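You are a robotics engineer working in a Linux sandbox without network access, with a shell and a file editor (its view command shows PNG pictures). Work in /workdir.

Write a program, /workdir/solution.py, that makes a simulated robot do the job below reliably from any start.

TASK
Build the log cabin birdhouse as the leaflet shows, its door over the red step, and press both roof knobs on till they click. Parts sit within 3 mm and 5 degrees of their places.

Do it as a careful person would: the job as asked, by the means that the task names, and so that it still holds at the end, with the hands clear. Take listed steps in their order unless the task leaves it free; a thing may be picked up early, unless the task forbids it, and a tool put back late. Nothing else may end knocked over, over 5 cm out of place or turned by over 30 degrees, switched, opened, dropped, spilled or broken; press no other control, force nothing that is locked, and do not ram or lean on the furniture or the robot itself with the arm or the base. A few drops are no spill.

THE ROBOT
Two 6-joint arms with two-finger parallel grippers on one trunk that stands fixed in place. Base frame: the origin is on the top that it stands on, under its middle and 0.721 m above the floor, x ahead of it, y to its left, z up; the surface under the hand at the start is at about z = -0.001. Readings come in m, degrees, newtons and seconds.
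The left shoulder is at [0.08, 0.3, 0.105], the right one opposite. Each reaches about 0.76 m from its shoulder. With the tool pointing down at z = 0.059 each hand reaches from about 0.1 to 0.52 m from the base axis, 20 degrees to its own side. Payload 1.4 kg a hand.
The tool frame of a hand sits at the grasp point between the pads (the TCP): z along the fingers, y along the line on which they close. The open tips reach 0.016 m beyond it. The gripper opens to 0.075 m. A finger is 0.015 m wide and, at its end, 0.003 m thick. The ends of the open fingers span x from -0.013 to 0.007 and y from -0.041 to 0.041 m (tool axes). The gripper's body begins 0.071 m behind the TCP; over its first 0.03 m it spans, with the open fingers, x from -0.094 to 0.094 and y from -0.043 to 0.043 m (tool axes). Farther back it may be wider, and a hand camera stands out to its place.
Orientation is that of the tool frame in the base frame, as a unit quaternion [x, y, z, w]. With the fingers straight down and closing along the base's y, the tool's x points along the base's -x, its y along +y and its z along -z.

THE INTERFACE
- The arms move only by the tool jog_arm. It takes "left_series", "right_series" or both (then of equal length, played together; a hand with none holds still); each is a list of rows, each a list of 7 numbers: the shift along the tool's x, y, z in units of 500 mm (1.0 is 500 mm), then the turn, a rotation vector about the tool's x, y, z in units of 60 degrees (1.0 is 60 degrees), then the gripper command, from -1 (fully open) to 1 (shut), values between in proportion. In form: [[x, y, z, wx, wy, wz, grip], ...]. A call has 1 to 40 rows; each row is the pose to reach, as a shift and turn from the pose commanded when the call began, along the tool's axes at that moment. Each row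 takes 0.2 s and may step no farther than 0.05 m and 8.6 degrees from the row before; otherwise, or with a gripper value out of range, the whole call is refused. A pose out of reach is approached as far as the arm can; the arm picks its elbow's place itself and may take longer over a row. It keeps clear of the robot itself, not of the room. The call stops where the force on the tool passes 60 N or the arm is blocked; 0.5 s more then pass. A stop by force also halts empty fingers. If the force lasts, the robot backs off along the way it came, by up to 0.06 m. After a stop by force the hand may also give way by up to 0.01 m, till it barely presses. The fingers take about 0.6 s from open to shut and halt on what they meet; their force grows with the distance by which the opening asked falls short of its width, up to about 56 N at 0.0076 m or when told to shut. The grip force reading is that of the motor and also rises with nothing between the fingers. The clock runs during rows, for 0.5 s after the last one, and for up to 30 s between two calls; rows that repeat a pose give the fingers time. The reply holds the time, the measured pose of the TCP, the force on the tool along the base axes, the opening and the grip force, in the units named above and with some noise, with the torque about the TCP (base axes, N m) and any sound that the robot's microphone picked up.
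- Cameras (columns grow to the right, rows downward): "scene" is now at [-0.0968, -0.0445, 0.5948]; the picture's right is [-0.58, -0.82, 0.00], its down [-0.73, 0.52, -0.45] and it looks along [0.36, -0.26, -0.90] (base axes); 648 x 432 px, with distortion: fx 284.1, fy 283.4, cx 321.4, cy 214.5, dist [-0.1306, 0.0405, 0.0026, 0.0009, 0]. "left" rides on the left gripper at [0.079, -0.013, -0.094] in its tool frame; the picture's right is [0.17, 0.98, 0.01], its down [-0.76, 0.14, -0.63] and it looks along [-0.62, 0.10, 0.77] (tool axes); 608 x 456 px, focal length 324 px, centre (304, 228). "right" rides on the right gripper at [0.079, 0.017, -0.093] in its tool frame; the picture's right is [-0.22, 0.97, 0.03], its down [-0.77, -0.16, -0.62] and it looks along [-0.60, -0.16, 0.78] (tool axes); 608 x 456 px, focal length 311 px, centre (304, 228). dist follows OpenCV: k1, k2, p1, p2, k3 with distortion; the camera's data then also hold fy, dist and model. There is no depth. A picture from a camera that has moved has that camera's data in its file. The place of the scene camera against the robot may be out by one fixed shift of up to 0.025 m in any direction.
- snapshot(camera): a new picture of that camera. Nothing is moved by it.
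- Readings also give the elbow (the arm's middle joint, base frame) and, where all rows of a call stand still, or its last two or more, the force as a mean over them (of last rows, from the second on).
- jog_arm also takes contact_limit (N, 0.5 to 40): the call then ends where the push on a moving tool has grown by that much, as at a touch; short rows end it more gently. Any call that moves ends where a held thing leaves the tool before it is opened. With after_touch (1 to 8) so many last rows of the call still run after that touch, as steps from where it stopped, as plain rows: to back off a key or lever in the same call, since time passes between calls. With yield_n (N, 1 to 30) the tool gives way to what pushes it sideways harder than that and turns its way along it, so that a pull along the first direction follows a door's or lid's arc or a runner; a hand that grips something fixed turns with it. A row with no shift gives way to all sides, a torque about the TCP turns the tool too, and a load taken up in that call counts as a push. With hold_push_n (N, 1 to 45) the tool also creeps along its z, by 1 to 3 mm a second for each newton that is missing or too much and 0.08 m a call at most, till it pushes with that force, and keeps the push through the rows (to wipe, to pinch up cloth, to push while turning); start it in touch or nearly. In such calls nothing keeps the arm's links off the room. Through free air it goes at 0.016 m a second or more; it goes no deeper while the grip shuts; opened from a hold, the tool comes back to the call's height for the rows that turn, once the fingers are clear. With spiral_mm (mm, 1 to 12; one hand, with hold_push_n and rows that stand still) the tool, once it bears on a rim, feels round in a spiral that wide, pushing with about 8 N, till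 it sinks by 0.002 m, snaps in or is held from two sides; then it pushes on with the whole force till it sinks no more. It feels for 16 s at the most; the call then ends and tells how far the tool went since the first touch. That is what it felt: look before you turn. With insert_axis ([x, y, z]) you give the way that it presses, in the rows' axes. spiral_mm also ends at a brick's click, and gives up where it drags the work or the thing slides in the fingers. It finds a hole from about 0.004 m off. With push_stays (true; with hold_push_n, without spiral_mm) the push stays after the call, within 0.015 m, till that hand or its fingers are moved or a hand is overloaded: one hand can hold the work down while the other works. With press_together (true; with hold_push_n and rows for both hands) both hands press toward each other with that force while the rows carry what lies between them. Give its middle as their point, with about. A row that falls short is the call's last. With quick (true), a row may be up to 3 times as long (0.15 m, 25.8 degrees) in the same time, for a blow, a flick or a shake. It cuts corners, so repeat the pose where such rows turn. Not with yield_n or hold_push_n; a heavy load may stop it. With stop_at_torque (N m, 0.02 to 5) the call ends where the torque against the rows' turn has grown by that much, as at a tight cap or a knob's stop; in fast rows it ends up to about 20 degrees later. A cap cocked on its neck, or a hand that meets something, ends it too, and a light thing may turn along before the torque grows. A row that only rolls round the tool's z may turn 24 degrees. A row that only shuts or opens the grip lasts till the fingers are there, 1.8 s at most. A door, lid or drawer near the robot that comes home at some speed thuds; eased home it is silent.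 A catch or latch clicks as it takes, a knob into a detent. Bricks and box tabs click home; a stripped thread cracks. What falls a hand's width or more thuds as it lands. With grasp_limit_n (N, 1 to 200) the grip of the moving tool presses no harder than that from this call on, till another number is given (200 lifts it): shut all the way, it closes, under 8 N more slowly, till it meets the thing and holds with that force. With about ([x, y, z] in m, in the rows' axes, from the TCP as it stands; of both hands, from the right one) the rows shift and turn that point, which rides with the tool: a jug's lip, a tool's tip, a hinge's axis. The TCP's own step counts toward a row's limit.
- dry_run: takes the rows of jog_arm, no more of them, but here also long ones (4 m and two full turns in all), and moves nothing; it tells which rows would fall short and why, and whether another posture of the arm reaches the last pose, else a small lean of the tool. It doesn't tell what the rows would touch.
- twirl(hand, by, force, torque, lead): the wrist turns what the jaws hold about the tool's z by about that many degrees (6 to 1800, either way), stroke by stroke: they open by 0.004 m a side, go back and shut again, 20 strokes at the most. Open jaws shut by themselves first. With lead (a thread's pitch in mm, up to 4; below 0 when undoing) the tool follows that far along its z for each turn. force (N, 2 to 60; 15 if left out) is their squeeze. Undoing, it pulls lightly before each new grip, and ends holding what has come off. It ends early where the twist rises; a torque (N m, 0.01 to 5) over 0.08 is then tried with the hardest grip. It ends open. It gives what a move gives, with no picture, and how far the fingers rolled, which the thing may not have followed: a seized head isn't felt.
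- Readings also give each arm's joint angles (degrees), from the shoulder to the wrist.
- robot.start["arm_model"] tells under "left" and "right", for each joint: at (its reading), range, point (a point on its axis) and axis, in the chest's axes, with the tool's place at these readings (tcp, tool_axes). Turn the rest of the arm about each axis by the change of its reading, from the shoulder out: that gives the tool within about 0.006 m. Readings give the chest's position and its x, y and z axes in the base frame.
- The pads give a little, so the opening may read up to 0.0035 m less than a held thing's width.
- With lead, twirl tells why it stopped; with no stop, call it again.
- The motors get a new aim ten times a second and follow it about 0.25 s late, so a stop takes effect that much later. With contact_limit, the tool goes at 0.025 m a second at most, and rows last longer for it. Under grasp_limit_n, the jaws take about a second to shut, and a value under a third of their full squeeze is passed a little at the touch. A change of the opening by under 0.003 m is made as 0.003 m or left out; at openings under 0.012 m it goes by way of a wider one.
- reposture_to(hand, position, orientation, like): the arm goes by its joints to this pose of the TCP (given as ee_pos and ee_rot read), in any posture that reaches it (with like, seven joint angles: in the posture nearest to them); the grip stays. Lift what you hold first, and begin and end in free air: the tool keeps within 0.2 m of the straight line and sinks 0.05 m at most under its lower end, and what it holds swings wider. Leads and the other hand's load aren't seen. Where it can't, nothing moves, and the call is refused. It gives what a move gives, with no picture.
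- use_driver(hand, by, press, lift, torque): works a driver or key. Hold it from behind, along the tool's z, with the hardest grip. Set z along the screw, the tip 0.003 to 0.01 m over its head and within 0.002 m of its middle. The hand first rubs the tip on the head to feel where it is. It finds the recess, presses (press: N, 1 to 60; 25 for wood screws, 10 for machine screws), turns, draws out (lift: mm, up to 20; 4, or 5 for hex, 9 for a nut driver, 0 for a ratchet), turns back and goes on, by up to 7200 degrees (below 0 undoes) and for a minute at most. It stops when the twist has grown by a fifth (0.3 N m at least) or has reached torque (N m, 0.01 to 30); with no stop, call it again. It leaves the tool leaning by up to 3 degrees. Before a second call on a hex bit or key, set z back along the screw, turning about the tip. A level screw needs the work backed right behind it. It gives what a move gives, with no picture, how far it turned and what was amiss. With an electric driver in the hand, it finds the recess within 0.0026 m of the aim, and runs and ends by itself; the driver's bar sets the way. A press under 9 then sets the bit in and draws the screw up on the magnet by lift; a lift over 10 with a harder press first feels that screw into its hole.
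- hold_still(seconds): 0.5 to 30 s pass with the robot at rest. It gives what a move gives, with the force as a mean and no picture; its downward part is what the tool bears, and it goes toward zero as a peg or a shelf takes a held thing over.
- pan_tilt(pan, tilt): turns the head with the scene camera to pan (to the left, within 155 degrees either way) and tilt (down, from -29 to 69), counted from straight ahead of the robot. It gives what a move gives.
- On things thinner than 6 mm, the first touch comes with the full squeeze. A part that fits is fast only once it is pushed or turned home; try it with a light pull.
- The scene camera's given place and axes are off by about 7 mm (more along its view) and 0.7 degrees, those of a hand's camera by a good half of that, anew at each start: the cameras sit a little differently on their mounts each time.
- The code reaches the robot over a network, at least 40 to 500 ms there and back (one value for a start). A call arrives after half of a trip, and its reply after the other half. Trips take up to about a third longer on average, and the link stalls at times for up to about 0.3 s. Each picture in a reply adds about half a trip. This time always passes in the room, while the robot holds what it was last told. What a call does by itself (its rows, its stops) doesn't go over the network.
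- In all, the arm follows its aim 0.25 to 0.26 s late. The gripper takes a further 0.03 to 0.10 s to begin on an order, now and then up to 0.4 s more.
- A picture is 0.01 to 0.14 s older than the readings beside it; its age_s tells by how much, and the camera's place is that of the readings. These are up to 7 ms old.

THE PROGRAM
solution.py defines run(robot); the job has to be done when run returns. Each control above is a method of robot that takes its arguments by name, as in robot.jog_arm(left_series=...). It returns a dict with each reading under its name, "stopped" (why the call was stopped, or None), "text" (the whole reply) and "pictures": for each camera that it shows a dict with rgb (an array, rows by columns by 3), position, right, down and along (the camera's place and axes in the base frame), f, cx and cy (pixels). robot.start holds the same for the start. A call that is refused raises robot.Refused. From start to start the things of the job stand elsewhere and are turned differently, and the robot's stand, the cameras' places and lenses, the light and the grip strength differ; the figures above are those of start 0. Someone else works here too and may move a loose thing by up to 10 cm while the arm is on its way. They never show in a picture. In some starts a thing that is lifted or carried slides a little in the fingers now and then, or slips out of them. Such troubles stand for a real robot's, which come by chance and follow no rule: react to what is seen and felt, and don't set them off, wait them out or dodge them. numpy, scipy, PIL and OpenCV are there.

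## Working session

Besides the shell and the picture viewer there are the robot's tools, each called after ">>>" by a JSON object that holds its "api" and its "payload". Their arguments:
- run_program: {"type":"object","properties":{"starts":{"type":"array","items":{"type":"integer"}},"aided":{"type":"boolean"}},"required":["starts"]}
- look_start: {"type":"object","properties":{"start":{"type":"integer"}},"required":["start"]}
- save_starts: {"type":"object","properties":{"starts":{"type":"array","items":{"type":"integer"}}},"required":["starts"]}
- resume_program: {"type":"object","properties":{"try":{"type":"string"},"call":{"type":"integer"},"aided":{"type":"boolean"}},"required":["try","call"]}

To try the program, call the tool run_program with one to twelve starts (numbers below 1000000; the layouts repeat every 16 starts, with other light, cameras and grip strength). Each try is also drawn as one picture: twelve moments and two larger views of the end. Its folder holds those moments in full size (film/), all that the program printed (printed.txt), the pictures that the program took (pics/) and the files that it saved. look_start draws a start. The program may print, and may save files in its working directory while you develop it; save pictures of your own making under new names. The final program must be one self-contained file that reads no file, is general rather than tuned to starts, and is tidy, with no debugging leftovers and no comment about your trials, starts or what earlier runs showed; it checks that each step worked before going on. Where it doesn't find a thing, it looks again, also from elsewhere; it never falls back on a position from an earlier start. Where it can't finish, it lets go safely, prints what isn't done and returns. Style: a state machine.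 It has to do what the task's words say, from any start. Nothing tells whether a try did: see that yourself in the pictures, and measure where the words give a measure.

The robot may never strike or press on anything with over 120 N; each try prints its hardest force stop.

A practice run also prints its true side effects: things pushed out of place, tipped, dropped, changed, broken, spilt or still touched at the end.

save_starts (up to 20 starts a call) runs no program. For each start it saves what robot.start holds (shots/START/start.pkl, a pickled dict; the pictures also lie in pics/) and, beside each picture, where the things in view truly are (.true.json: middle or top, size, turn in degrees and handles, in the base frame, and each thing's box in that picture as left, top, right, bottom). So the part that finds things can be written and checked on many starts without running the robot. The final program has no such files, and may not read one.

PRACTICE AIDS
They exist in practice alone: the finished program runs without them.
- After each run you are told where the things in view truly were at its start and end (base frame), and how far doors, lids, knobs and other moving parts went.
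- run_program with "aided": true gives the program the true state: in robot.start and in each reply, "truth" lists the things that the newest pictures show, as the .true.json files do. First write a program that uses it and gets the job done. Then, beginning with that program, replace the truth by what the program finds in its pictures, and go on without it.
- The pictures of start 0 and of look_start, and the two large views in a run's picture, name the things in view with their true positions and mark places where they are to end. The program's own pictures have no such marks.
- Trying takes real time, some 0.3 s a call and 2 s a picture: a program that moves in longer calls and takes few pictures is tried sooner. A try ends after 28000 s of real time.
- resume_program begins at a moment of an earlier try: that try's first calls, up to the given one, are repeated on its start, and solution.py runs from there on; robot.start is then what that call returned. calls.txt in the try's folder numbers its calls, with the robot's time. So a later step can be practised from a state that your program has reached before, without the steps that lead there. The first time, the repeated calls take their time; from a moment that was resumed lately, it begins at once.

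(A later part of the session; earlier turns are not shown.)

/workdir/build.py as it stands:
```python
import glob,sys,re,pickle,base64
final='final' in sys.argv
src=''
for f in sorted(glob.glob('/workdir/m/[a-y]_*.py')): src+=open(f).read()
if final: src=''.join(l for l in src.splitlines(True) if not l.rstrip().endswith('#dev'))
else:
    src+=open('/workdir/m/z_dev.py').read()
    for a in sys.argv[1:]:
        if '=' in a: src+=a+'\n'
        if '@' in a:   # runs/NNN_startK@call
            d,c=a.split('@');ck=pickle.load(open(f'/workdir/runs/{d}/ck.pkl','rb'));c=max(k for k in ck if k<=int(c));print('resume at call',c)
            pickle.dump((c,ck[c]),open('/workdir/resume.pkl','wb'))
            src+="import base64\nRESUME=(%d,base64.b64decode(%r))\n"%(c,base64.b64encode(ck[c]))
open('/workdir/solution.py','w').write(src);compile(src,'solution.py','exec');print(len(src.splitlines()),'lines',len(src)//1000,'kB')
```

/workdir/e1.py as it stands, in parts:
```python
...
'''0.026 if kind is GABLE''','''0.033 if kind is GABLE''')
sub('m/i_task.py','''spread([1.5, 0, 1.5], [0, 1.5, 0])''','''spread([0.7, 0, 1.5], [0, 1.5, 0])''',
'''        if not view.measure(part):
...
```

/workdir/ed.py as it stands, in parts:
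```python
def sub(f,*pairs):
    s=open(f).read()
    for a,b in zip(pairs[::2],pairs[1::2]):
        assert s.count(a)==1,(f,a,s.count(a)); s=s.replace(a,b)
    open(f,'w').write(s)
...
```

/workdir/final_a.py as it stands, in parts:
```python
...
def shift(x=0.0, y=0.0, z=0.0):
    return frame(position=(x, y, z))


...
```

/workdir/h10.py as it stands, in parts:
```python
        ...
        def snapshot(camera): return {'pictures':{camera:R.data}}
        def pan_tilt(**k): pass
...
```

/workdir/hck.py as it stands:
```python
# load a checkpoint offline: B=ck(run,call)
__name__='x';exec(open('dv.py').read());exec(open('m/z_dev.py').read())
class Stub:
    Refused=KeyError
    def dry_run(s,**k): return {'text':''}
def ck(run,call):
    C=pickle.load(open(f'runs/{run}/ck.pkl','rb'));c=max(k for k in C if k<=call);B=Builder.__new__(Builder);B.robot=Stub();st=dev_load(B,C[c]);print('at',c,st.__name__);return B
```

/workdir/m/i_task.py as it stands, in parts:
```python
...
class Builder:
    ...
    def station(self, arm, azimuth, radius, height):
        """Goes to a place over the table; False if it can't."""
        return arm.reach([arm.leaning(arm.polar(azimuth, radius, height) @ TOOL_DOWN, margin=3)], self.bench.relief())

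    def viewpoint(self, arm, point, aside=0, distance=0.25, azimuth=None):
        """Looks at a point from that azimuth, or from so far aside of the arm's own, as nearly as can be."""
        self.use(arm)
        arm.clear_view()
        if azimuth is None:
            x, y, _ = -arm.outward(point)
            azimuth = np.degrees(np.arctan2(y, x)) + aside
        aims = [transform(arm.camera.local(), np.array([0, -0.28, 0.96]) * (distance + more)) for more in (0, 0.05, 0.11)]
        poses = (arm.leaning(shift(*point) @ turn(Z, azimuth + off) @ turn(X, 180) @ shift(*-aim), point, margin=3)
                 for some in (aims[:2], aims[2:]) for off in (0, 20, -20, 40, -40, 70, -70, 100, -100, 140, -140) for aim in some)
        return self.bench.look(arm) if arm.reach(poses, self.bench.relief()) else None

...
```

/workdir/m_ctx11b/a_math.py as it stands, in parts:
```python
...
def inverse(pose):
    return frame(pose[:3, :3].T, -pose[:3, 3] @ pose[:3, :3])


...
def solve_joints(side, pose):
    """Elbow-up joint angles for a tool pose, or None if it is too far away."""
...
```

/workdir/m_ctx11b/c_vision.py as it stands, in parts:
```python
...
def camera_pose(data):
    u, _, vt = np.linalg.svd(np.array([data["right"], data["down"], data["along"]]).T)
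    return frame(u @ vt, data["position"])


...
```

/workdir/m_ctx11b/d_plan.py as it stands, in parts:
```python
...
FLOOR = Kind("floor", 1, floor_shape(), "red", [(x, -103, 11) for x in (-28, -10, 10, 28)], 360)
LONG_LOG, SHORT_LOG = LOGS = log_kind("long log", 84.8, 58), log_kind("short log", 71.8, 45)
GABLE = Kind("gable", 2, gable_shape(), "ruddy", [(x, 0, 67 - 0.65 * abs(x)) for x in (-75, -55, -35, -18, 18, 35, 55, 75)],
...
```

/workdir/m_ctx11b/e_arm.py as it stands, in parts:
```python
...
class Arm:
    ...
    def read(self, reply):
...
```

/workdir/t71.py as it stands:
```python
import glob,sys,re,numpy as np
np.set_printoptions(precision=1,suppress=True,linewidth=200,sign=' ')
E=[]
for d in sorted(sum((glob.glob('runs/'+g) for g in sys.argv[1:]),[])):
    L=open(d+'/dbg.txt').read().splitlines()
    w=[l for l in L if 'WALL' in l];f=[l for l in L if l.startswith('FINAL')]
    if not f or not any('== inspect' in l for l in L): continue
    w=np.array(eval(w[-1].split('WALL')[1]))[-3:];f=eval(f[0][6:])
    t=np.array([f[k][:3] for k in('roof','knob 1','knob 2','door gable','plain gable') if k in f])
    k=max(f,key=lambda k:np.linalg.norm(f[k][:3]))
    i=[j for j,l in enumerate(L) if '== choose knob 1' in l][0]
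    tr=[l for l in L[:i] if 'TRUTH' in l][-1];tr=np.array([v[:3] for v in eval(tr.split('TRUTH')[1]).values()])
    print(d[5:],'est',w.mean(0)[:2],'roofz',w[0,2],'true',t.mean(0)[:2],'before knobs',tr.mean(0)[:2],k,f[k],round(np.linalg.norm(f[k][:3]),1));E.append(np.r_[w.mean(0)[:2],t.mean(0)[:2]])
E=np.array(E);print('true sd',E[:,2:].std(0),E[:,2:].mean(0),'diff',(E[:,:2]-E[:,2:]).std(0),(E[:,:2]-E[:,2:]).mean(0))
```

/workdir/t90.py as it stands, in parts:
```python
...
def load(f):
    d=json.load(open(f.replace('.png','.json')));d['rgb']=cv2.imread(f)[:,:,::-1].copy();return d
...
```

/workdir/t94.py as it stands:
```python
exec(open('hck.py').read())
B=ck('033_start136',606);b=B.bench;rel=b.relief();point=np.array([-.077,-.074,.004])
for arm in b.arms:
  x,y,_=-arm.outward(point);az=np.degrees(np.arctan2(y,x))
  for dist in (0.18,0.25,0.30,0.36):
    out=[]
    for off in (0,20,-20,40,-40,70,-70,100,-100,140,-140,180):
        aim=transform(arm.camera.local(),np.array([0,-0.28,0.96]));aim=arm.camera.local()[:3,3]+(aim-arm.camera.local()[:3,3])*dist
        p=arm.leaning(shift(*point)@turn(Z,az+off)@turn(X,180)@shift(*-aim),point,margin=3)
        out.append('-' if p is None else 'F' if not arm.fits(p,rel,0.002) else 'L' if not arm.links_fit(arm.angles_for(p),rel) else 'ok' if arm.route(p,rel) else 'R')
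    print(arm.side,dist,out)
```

```bash
cd /workdir && python t71.py '036_*' | tail -12; for s in 155 162; do echo $s; grep "WALL\|TRUTH\|DEVDROP\|SETBACK\|== press\|== inspect\|FINAL" runs/036_start$s/dbg.txt | sed "s/long log /L/g; s/short log /S/g; s/'//g" | awk '/WALL/{w=$0;sub(/.*\], \[/,"[",w);next} /TRUTH/{print w, $0; w=""; next} {print}' | uniq | cut -c1-420 | tail -26; done
```

```text
036_start153 est [ 0.7  0.5] roofz -0.2 true [ 1.1 -0.2] before knobs [ 1.  -0.3] short log 4 [1.7, -1.0, -0.5] 2.0
036_start154 est [-0.7 -0.1] roofz -0.2 true [-0.1 -0.4] before knobs [ 0.5 -0.5] short log 1 [-0.7, -1.8, 0.5] 2.0
036_start155 est [ 0.5 -1. ] roofz -0.1 true [ 0.8 -2.3] before knobs [ 0.8 -0. ] door gable [0.3, -3.1, 0.5] 3.2
036_start156 est [ 0.3 -0.2] roofz -0.3 true [ 0.   0.4] before knobs [-0.6  0.5] short log 2 [0.0, 1.3, 0.5] 1.4
036_start157 est [-0.7 -0.1] roofz -0.4 true [-0.2 -0.3] before knobs [ 0.4 -0.2] plain gable [-0.7, 0.2, 0.5] 0.9
036_start158 est [-0.1 -0.5] roofz -0.1 true [-0.5 -0.5] before knobs [-0.3 -0. ] short log 4 [-1.6, -1.5, -0.5] 2.2
036_start159 est [-0.5  0.1] roofz -0.2 true [ 0.2 -0.6] before knobs [ 0.  -0.4] door gable [0.3, -1.1, 0.5] 1.2
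036_start160 est [-0.3 -0.7] roofz -0.2 true [-0.  0.] before knobs [-0.5  0. ] long log 5 [-0.5, 0.9, -0.5] 1.1
036_start161 est [ 0.9 -0.3] roofz -0.2 true [ 0.5  0.4] before knobs [ 0.3  0.3] long log 4 [0.2, 1.5, -0.5] 1.6
036_start162 est [ 0.1  0. ] roofz -0.2 true [-0.4 -0.6] before knobs [-0.1 -0.2] long log 3 [-1.8, -2.0, 0.5] 2.7
true sd [ 0.5  0.7] [ 0.1 -0.4] diff [ 0.4  0.6] [-0.1  0.2]
155
[0.2, -0.3]]    TRUTH {L1: [-0.5, -0.0, 0.5], L2: [0.2, 0.1, 0.5], S1: [-0.2, 0.1, 0.5]}
[0.6, -0.3]]    TRUTH {L2: [0.2, 0.1, 0.5], S1: [-0.2, 0.1, 0.5], S2: [-0.1, -0.0, 0.5]}
[0.2, -0.1]]    TRUTH {S1: [-0.2, 1.1, 0.5], S2: [-0.1, -1.0, 0.5], L3: [0.5, -0.1, 0.5]}
[-0.0, -0.5]]    TRUTH {S2: [-0.1, -1.0, 0.5], L3: [0.4, -1.1, 0.5], L4: [1.1, -1.0, 0.5]}
[-0.1, -0.3]]    TRUTH {L3: [-0.5, -0.0, 0.5], L4: [0.2, 0.1, 0.5], S3: [-1.2, 0.1, 0.5]}
[-0.7, -0.7]]    TRUTH {L4: [-0.8, 0.1, 0.5], S3: [-1.2, 0.1, 0.5], S4: [-1.1, -1.0, 0.5]}
[-0.5, -0.2]]    TRUTH {S3: [-1.2, 0.1, 0.5], S4: [-1.1, -1.0, 0.5], L5: [-0.5, -0.0, 0.5]}
[-0.4, -0.1]]    TRUTH {S4: [-0.1, -1.0, 0.5], L5: [-0.5, -0.0, 0.5], L6: [1.1, -1.0, 0.5]}
[-0.0, -1.1]]    TRUTH {L5: [-0.6, -2.0, 0.5], L6: [0.1, -1.9, 0.5], S5: [-0.3, -1.9, 0.5]}
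[0.1, -1.3]]    TRUTH {L6: [0.1, -1.9, 0.5], S5: [-0.3, -1.9, 0.5], S6: [-0.2, -2.0, 0.5]}
[1.0, -0.6]]    TRUTH {S5: [-0.3, -0.9, 0.5], S6: [-0.1, -0.0, 0.5], door gable: [0.5, -0.1, 0.5]}
[-0.3, 0.4]]    TRUTH {S6: [-0.1, -0.0, 0.5], door gable: [0.5, 0.9, 0.5], plain gable: [1.2, 1.0, 0.5]}
[0.6, 0.4]]    TRUTH {door gable: [0.5, -0.1, 0.5], plain gable: [1.2, 0.0, 0.5], roof: [0.8, -0.0, 0.0]}
   DEVDROP knob@390,-135 z 159
!! SETBACK DEV drop
[0.3, 0.5]]    TRUTH {door gable: [0.5, -0.1, 0.5], plain gable: [1.2, 0.0, 0.5], roof: [-0.2, 0.0, 0.0]}
== press knob 2 t=1259 call 885
[-0.1, 0.1]]    TRUTH {door gable: [0.4, -2.1, 0.5], plain gable: [1.1, -2.0, 0.5], roof: [0.7, -2.0, 0.0]}
== press  t=1344 call 952
== inspect  t=1378 call 975
[-0.1, 0.1, 0.6]]    TRUTH {door gable: [0.3, -3.1, 0.5], plain gable: [1.1, -2.0, 0.5], roof: [0.7, -2.0, 0.0]}
[0.0, -0.4, 0.4]]    TRUTH {door gable: [0.3, -3.1, 0.5], plain gable: [1.1, -2.0, 0.5], roof: [0.7, -2.0, 0.0]}
[0.2, -0.5, 0.2]]    TRUTH {door gable: [0.3, -3.1, 0.5], plain gable: [1.1, -2.0, 0.5], roof: [0.7, -2.0, 0.0]}
    TRUTH {door gable: [0.3, -3.1, 0.5], plain gable: [1.1, -2.0, 0.5], roof: [0.7, -2.0, 0.0]}
    TRUTH {plain gable: [1.1, -2.0, 0.5], roof: [0.7, -2.0, 0.0], knob 2: [1.1, -2.0, 0.5]}
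FINAL {L6: [0.1, -1.9, 0.5], L5: [-0.6, -2.0, 0.5], S1: [-0.3, -0.9, 0.5], S3: [-0.3, -0.9, 0.5], L4: [0.1, -0.9, 0.5], L3: [-0.6, -1.0, 0.5], S2: [-0.2, -2.0, 0.5], S4: [-0.2, -2.0, 0.5], L1: [-0.6, -1.0, 0.5], L2: [0.1, -0.9, 0.5], S5: [-0.3, -1.9, 0.5], S6: [-0.2, -2.0, 0.5], door gable: [0.3, -3.1, 0.5], plain gable: [1.1, -2.0, 0.5], roof: [0.7, -2.0, 0.0], knob 2: [1.1, -2.0, 0.5]}
162
[-0.4, -0.6]]    TRUTH {L1: [-0.7, -1.1, 0.5], L2: [-0.6, -0.5, 0.5], S1: [-0.6, -0.7, 0.5]}
[-0.4, -0.2]]    TRUTH {L2: [0.4, -0.6, 0.5], S1: [-0.6, -0.7, 0.5], S2: [-0.7, -0.9, 0.5]}
[-0.6, -0.9]]    TRUTH {S1: [-0.6, -0.7, 0.5], S2: [-0.7, -0.9, 0.5], L3: [-0.7, -1.1, 0.5]}
[-1.0, -0.5]]    TRUTH {S2: [-0.7, -0.9, 0.5], L3: [-0.7, -1.1, 0.5], L4: [-0.8, -1.5, 0.5]}
[-0.6, -1.0]]    TRUTH {L3: [-1.7, -1.0, 0.5], L4: [-0.8, -1.5, 0.5], S3: [-0.6, -0.7, 0.5]}
[-0.3, -0.8]]    TRUTH {L4: [0.4, -0.6, 0.5], S3: [-0.6, -0.7, 0.5], S4: [0.1, -2.0, 0.5]}
[-0.9, -0.7]]    TRUTH {S3: [-1.6, -0.6, 0.5], S4: [-0.7, -0.9, 0.5], L5: [-0.7, -1.1, 0.5]}
[-0.3, -0.6]]    TRUTH {S4: [-0.7, -0.9, 0.5], L5: [-0.7, -1.1, 0.5], L6: [0.2, -1.6, 0.5]}
[0.1, -0.8]]    TRUTH {L5: [-0.7, -1.1, 0.5], L6: [0.2, -1.6, 0.5], S5: [-0.5, 0.2, 0.5]}
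[-0.2, 0.5]]    TRUTH {L6: [0.2, -1.6, 0.5], S5: [-0.5, 0.2, 0.5], S6: [-0.7, -0.9, 0.5]}
[-0.1, 0.3]]    TRUTH {S5: [-0.5, 0.2, -0.5], S6: [0.3, -1.0, -0.5], door gable: [0.6, 0.7, -0.5]}
   DEVDROP gable@321,-279 z 117
!! SETBACK DEV drop
[0.3, -0.5]]    TRUTH {S6: [0.3, -1.0, -0.5], door gable: [0.4, -0.3, -0.5], plain gable: [1.2, -1.7, -0.5]}
[0.0, 0.2]]    TRUTH {door gable: [-0.6, -0.1, -0.5], plain gable: [0.4, -0.6, -0.5], roof: [-0.0, 0.1, 0.0]}
[-0.3, -0.3]]    TRUTH {door gable: [-0.6, -0.1, -0.5], plain gable: [0.2, -1.6, -0.5], roof: [-0.0, 0.1, 0.0]}
== press knob 2 t=1107 call 676
[0.2, -1.1]]    TRUTH {door gable: [-0.6, -0.1, -0.5], plain gable: [0.2, -1.6, -0.5], roof: [-0.0, 0.1, 0.0]}
== press  t=1167 call 718
== inspect  t=1187 call 731
[0.2, -0.6, 0.6]]    TRUTH {door gable: [-0.6, -0.1, -0.5], plain gable: [0.2, -1.6, -0.5], roof: [-1.0, 0.2, 0.0]}
[0.2, -1.0, 0.4]]    TRUTH {door gable: [-0.6, -0.1, -0.5], plain gable: [0.2, -1.6, -0.5], roof: [-1.0, 0.2, 0.0]}
[0.4, -0.7, 0.3]]    TRUTH {door gable: [-0.6, -0.1, -0.5], plain gable: [0.2, -1.6, -0.5], roof: [-1.0, 0.2, 0.0]}
    TRUTH {door gable: [-0.6, -0.1, -0.5], plain gable: [0.2, -1.6, -0.5], roof: [-1.0, 0.2, 0.0]}
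    TRUTH {roof: [-1.0, 0.2, 0.0], knob 1: [-0.6, -0.1, 0.5], knob 2: [0.2, -1.6, 0.5]}
FINAL {L6: [0.4, -0.6, -0.5], L4: [-0.8, -1.5, 0.5], S2: [-0.9, -1.9, 0.5], S1: [-1.6, -0.6, 0.5], L5: [-0.7, -1.1, -0.5], L3: [-1.8, -2.0, 0.5], S3: [-0.6, -0.7, 0.5], S4: [-0.9, -1.9, 0.5], L2: [-0.6, -0.5, 0.5], L1: [-0.7, -1.1, 0.5], S5: [-0.5, 0.2, -0.5], S6: [0.1, -2.0, -0.5], door gable: [-0.6, -0.1, -0.5], plain gable: [0.2, -1.6, -0.5], roof: [-1.0, 0.2, 0.0], knob 2: [0.2, -1.6, 0.5], knob 1: [-0.6, -0.1, 0
```

```bash
cd /workdir; grep -B7 -A12 "SETBACK the arm fell" runs/036_start159/dbg.txt | grep -v "sightings\|fit \|rivals" | cut -c1-260 | head -30; sed -n 44,62p runs/036_start159/calls.txt | paste - - - -; ls runs/036_start159/film runs/036_start159/pics | grep png | head -40 | paste - - - - - - - -
```

```text
   hint [313.5  68.7   3.9]
   late [ 0.5  1.2 -1.5  3.9  0.2  1.1] [55.2 44.8 36.6 80.9 89.2 -0.4]
   SHORT [ 0.2  0.9 -1.4  4.5  0.1  0.4]
!! SETBACK the arm fell short
== recover long log 1 t=121 call 53
   late [-0.2  0.3 -0.7  5.2  0.1  0.1] [55.5 44.5 29.6 80.1 89.2 -0.5]
   SHORT [ 0.  -0.8  0.6  4.3 -0.   0.1]
!! SETBACK the arm fell short
== recover long log 1 t=125 call 56
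== choose long log 1 t=127 call 58
   plan right long log@235,-516 0.96 0 [2.  0.  9.3] 0 Plan tool 1 att 0 False
== approach long log 1 t=127 call 58
44 94.7 s snapshot	45 100.5 s dry_run	46 102.2 s jog_arm	47 102.3 s snapshot
48 108.5 s dry_run	49 110.3 s jog_arm	50 110.4 s snapshot	51 117.6 s dry_run
52 119.8 s jog_arm	53 121.2 s jog_arm	54 122.0 s reposture_to	55 123.6 s jog_arm
56 124.9 s jog_arm	57 125.8 s reposture_to	58 127.3 s jog_arm	59 130.4 s jog_arm
60 130.6 s dry_run	61 135.8 s jog_arm	62 135.9 s snapshot	
00_0s.png	01_30s.png	02_59s.png	03_109s.png	04_161s.png	05_228s.png	06_283s.png	07_394s.png
08_542s.png	09_729s.png	10_809s.png	11_875s.png	000_left.png	000_right.png	000_scene.png	012_scene.png
018_scene.png	021_right.png	025_right.png	029_right.png	032_right.png	036_right.png	040_right.png	044_right.png
048_right.png	052_right.png	056_right.png	060_right.png	064_right.png	079_right.png	091_right.png	095_right.png
099_right.png	106_right.png	110_right.png	124_right.png	127_right.png	130_right.png	137_right.png	141_right.png
```

```bash
cd /workdir && cat > solution.py <<'EOF'
def run(robot):
    def show(r):
        print({k: r[k] for k in r if k.startswith('right_')})
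    show(robot.start)
    robot.pan_tilt(pan=10, tilt=40)
    robot.snapshot(camera="scene")
    for wy in (0.06, -0.06):
        print(robot.dry_run(right_series=[[0,0,0,0,0,0,0.95],[0,0,0,0,wy,0,0.95]])["text"][:300])
    for wy in (0, -0.04, -0.04, 0.04, 0.04):
        r = robot.jog_arm(right_series=[[0,0,0,0,wy,0,0.95]]*3); show(r); print(r["text"].splitlines()[0][:200])
EOF
```

```text
(no output)
```

>>> {"api": "resume_program", "payload": {"try": "036_start159", "call": 53}}

```text
start 159: the program ran to its end; ended at 129 s after 9 calls; force stops 0; side effects: none; picture: runs/037_start159/film.png
truly, at the start (base frame, m): birdhouse floor middle [0.272, -0.334, 0.004], turned 74.0 degrees; long log middle [0.214, -0.766, 0.007], turned -14.0 degrees; long log middle [0.229, -0.723, 0.007], turned 163.0 degrees; short log middle [0.361, -0.154, 0.007], turned -11.0 degrees; short log middle [0.363, -0.116, 0.007], turned -14.0 degrees; long log middle [0.233, -0.665, 0.007], turned -6.0 degrees; long log middle [0.257, -0.616, 0.007], turned 178.0 degrees; short log middle [0.368, -0.077, 0.007], turned -11.0 degrees; short log middle [0.391, -0.017, 0.007], turned -13.0 degrees; long log middle [0.254, -0.573, 0.007], turned -2.0 degrees; long log middle [0.263, -0.511, 0.007], turned -13.0 degrees; short log middle [0.397, 0.026, 0.007], turned -14.0 degrees; short log middle [0.409, 0.074, 0.007], turned 169.0 degrees; door gable middle [0.254, -0.05, 0.045], turned -99.0 degrees; plain gable middle [0.178, -0.048, 0.045], turned -101.0 degrees; birdhouse roof middle [0.001, -0.536, 0.034], turned 150.0 degrees
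truly, at the end (base frame, m): birdhouse floor middle [0.272, -0.334, 0.004], turned 74.0 degrees; short log middle [0.361, -0.154, 0.007], turned -11.0 degrees; short log middle [0.363, -0.116, 0.007], turned -14.0 degrees; long log middle [0.233, -0.665, 0.007], turned -6.0 degrees; long log middle [0.257, -0.616, 0.007], turned 178.0 degrees; short log middle [0.368, -0.077, 0.007], turned -11.0 degrees; short log middle [0.391, -0.017, 0.007], turned -13.0 degrees; long log middle [0.254, -0.573, 0.007], turned -2.0 degrees; long log middle [0.263, -0.511, 0.007], turned -13.0 degrees; short log middle [0.397, 0.026, 0.007], turned -14.0 degrees; short log middle [0.409, 0.074, 0.007], turned 169.0 degrees; door gable middle [0.254, -0.05, 0.045], turned -99.0 degrees; plain gable middle [0.178, -0.048, 0.045], turned -101.0 degrees; roof knob middle [0.306, 0.07, 0.007], turned 176.0 degrees; roof knob middle [0.198, -0.119, 0.007], turned -10.0 degrees; gable tray middle [0.3, -0.026, -0.002], turned 76.0 degrees
{'right_ee_pos': [0.3264, 0.0879, 0.1469], 'right_ee_rot': [-0.463, 0.872, 0.078, 0.136], 'right_force': [-2.8, -3.6, -2.5], 'right_mean force': [-2.86, -3.77, -3.13], 'right_ft_torque': [0.26, -0.17, 0.01], 'right_grip_width': 0.0012, 'right_gripper_force': 0.0, 'right_joint angles': [55.3, 44.5, 0.0, 37.0, 80.6, 89.3, -0.4], 'right_elbow': [0.177, -0.1312, 0.293]}
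every row is in reach
every row is in reach
{'right_ee_pos': [0.3264, 0.0879, 0.1469], 'right_ee_rot': [-0.463, 0.872, 0.078, 0.136], 'right_force': [-2.1, -4.2, -3.2], 'right_mean force': [-2.35, -3.52, -2.79], 'right_ft_torque': [0.25, -0.19, 0.0], 'right_grip_width': 0.0012, 'right_gripper_force': 0.2, 'right_joint angles': [55.3, 44.5, 0.0, 37.0, 80.6, 89.3, -0.4], 'right_elbow': [0.177, -0.1312, 0.293]}
t: 124.0
{'right_ee_pos': [0.3157, 0.079, 0.137], 'right_ee_rot': [-0.464, 0.875, 0.07, 0.119], 'right_force': [2.8, 4.7, 2.0], 'right_mean force': [2.98, 5.45, 2.37], 'right_ft_torque': [-0.02, 0.02, -0.01], 'right_grip_width': 0.0012, 'right_gripper_force': 0.1, 'right_joint angles': [55.8, 41.2, 0.0, 44.9, 78.1, 89.3, 0.0], 'right_elbow': [0.1691, -0.1399, 0.304]}
t: 125.1
{'right_ee_pos': [0.3151, 0.0772, 0.1392], 'right_ee_rot': [-0.461, 0.874, 0.077, 0.134], 'right_force': [2.3, 3.6, 2.0], 'right_mean force': [3.48, 5.21, 2.22], 'right_ft_torque': [-0.06, 0.02, 0.01], 'right_grip_width': 0.0012, 'right_gripper_force': 0.1, 'right_joint angles': [55.7, 37.5, 0.0, 50.9, 73.8, 89.4, 0.2], 'right_elbow': [0.1621, -0.1509, 0.315]}
t: 126.3
{'right_ee_pos': [0.3153, 0.0771, 0.1494], 'right_ee_rot': [-0.461, 0.875, 0.075, 0.13], 'right_force': [-2.8, -3.2, -1.3], 'right_mean force': [-2.87, -3.91, -2.01], 'right_ft_torque': [0.0, 0.01, -0.02], 'right_grip_width': 0.0012, 'right_gripper_force': 0.0, 'right_joint angles': [55.6, 39.5, 0.0, 44.9, 78.2, 89.3, 0.1], 'right_elbow': [0.1659, -0.1447, 0.3092]}
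t: 127.5
{'right_ee_pos': [0.3285, 0.0888, 0.1482], 'right_ee_rot': [-0.461, 0.873, 0.079, 0.139], 'right_force': [-3.0, -5.6, -2.4], 'right_mean force': [-3.51, -5.17, -3.63], 'right_ft_torque': [0.31, -0.21, 0.04], 'right_grip_width': 0.0012, 'right_gripper_force': 0.1, 'right_joint angles': [55.2, 44.7, 0.0, 36.3, 80.6, 89.3, -0.4], 'right_elbow': [0.1779, -0.1311, 0.2929]}
t: 128.6
```

```bash
cd /workdir && python build.py final && ls runs/037_start159/pics runs/037_start159/film | head -30; python - <<'EOF'
import cv2,glob,numpy as np
fs=sorted(glob.glob('runs/037_start159/pics/*scene.png'))
im=cv2.imread(fs[-1]);cv2.imwrite('v/t.png',cv2.resize(im,None,fx=1.8,fy=1.8,interpolation=cv2.INTER_CUBIC))
EOF
```

```text
2481 lines 120 kB
runs/037_start159/film:
00_0s.png
01_11s.png
02_24s.png
03_38s.png
04_43s.png
05_59s.png
06_67s.png
07_84s.png
08_91s.png
09_109s.png
10_118s.png
11_129s.png

runs/037_start159/pics:
071_scene.json
071_scene.png
```

View /workdir/v/t.png

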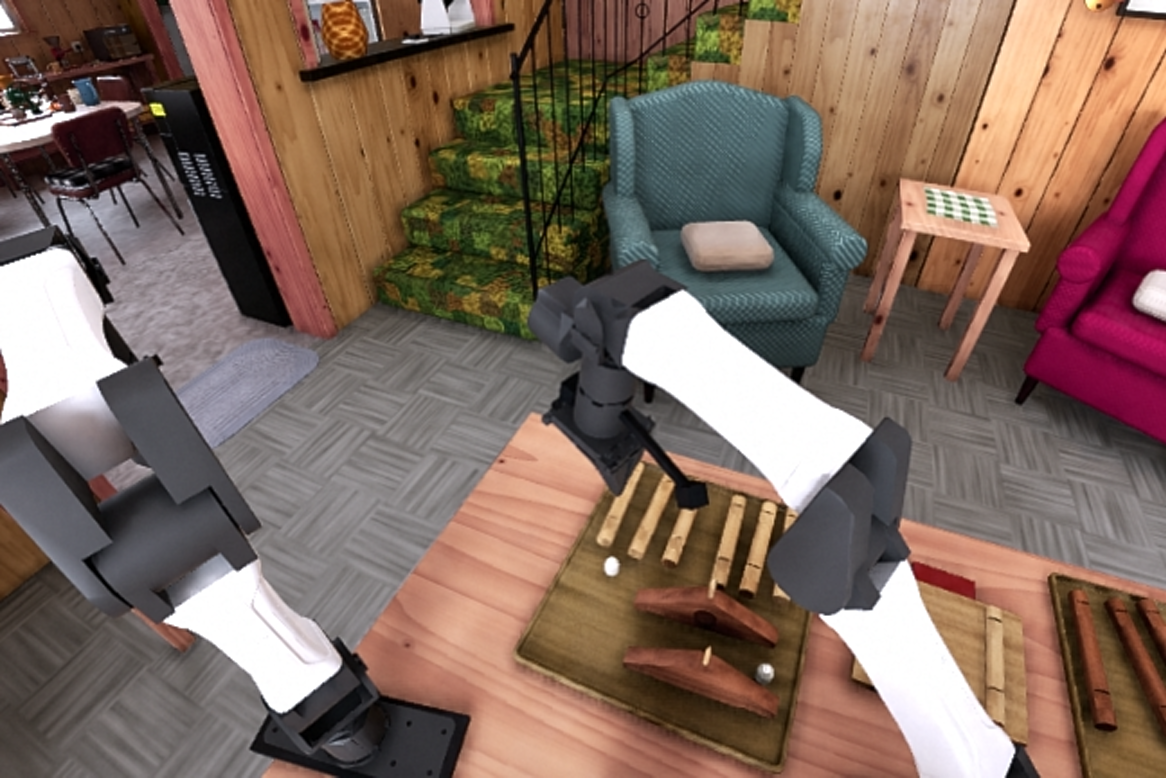

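```bash
cd /workdir && cat > t97.py <<'EOF'
exec(open('hck.py').read())
import io,contextlib
for d in sorted(glob.glob('runs/03[3-6]_*')+glob.glob('runs/028_*')):
    fs=sorted(glob.glob(d+'/pics/*_right.json'))
    try:
        with contextlib.redirect_stdout(io.StringIO()): B=ck(d[5:],600)
    except Exception as e: continue
    a=B.bench.right;R=np.array([q for f in fs for q in [solve_joints('right',camera_pose(json.load(open(f)))@inverse(a.mount))] if q is not None])
    s=int(d.split('start')[1]);m=abs(R[:,5])<8
    print(s,'L%d'%(s%16),'off %.1f'%a.belief[a.model][3],'max %.1f %.1f'%(R[m,3].max(),R[~m,3].max()),end=' | ')
    if s%16==15: print('\n',R[np.argsort(-R[:,3])[:5]].round().astype(int).tolist())
EOF
python t97.py
```

```text
123 L11 off -3.0 max 86.5 87.0 | 124 L12 off -1.3 max 86.8 86.9 | 125 L13 off 3.9 max 86.0 86.3 | 126 L14 off 0.0 max 87.2 86.5 | 127 L15 off 6.4 max 87.0 87.1 | 
 [[-12, -34, 105, 87, 87, -8], [-10, -29, 102, 87, 90, 8], [-11, -34, 106, 87, 87, -9], [-11, -17, 101, 87, 90, -83], [-11, -26, 105, 87, 90, 6]]
128 L0 off -1.3 max 86.8 87.5 | 129 L1 off 1.5 max 86.9 87.0 | 130 L2 off 0.3 max 87.1 86.8 | 131 L3 off 0.9 max 86.4 86.4 | 132 L4 off -0.8 max 86.9 86.9 | 133 L5 off 1.6 max 86.8 86.9 | 134 L6 off 0.1 max 86.8 87.2 | 135 L7 off -1.7 max 86.9 87.2 | 136 L8 off 0.3 max 87.2 87.0 | 139 L11 off -3.1 max 86.9 87.5 | 141 L13 off 4.0 max 86.2 86.1 | 143 L15 off 6.7 max 87.1 86.8 | 
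 [[-10, -28, 101, 87, 90, 8], [-10, -26, 104, 87, 90, 7], [-10, -34, 106, 87, 87, -9], [-9, -31, 105, 87, 90, 1], [-11, -34, 105, 87, 87, -8]]
146 L2 off 0.4 max 86.6 86.4 | 126 L14 off -0.0 max 87.0 86.4 | 131 L3 off 0.8 max 86.4 86.7 | 133 L5 off 1.7 max 87.0 87.1 | 136 L8 off 0.2 max 87.4 87.9 | 141 L13 off 4.0 max 86.2 86.2 | 146 L2 off 0.4 max 86.4 87.0 | 147 L3 off 0.9 max 86.6 86.9 | 148 L4 off -0.9 max 87.0 86.8 | 149 L5 off 1.8 max 85.4 86.6 | 150 L6 off 0.2 max 87.0 87.0 | 151 L7 off -1.7 max 87.0 87.1 | 152 L8 off 0.2 max 86.9 87.6 | 153 L9 off 0.8 max 86.6 86.9 | 154 L10 off 3.3 max 86.8 87.8 | 155 L11 off -3.1 max 86.9 86.9 | 156 L12 off -1.1 max 86.9 86.9 | 157 L13 off 4.1 max 86.2 86.3 | 158 L14 off -0.3 max 87.2 86.3 | 159 L15 off 6.3 max 86.8 87.1 | 
 [[-11, -35, 106, 87, 86, -10], [-11, -26, 104, 87, 90, 6], [-11, -35, 106, 87, 87, -8], [-11, -29, 102, 87, 91, 7], [-11, -17, 101, 87, 90, -84]]
160 L0 off -1.4 max 87.0 87.4 | 161 L1 off 1.6 max 87.2 86.9 | 162 L2 off 0.2 max 86.5 86.9 | 
```

```bash
cd /workdir && python - <<'EOF'
from ed import *
sub('m/i_task.py','shift(*-aim), point, margin=3)','shift(*-aim), point, margin=8)')
EOF
python build.py final && cp solution.py final_b.py && rm -rf m_ctx11c && cp -r m m_ctx11c && awk 'length>130' solution.py | wc -l; grep -nc "dbg\|dev_\|#dev\|truth\|pickle\|open(" solution.py; sed -i 's/margin=3/margin=8/' t94.py; python t94.py | grep "right 0.36"; diff final_a.py final_b.py | grep -c '^>'
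```

```text
2481 lines 120 kB
0
0
right 0.36 ['ok', 'ok', 'ok', '-', 'ok', '-', 'ok', '-', 'ok', '-', '-', '-']
48
```

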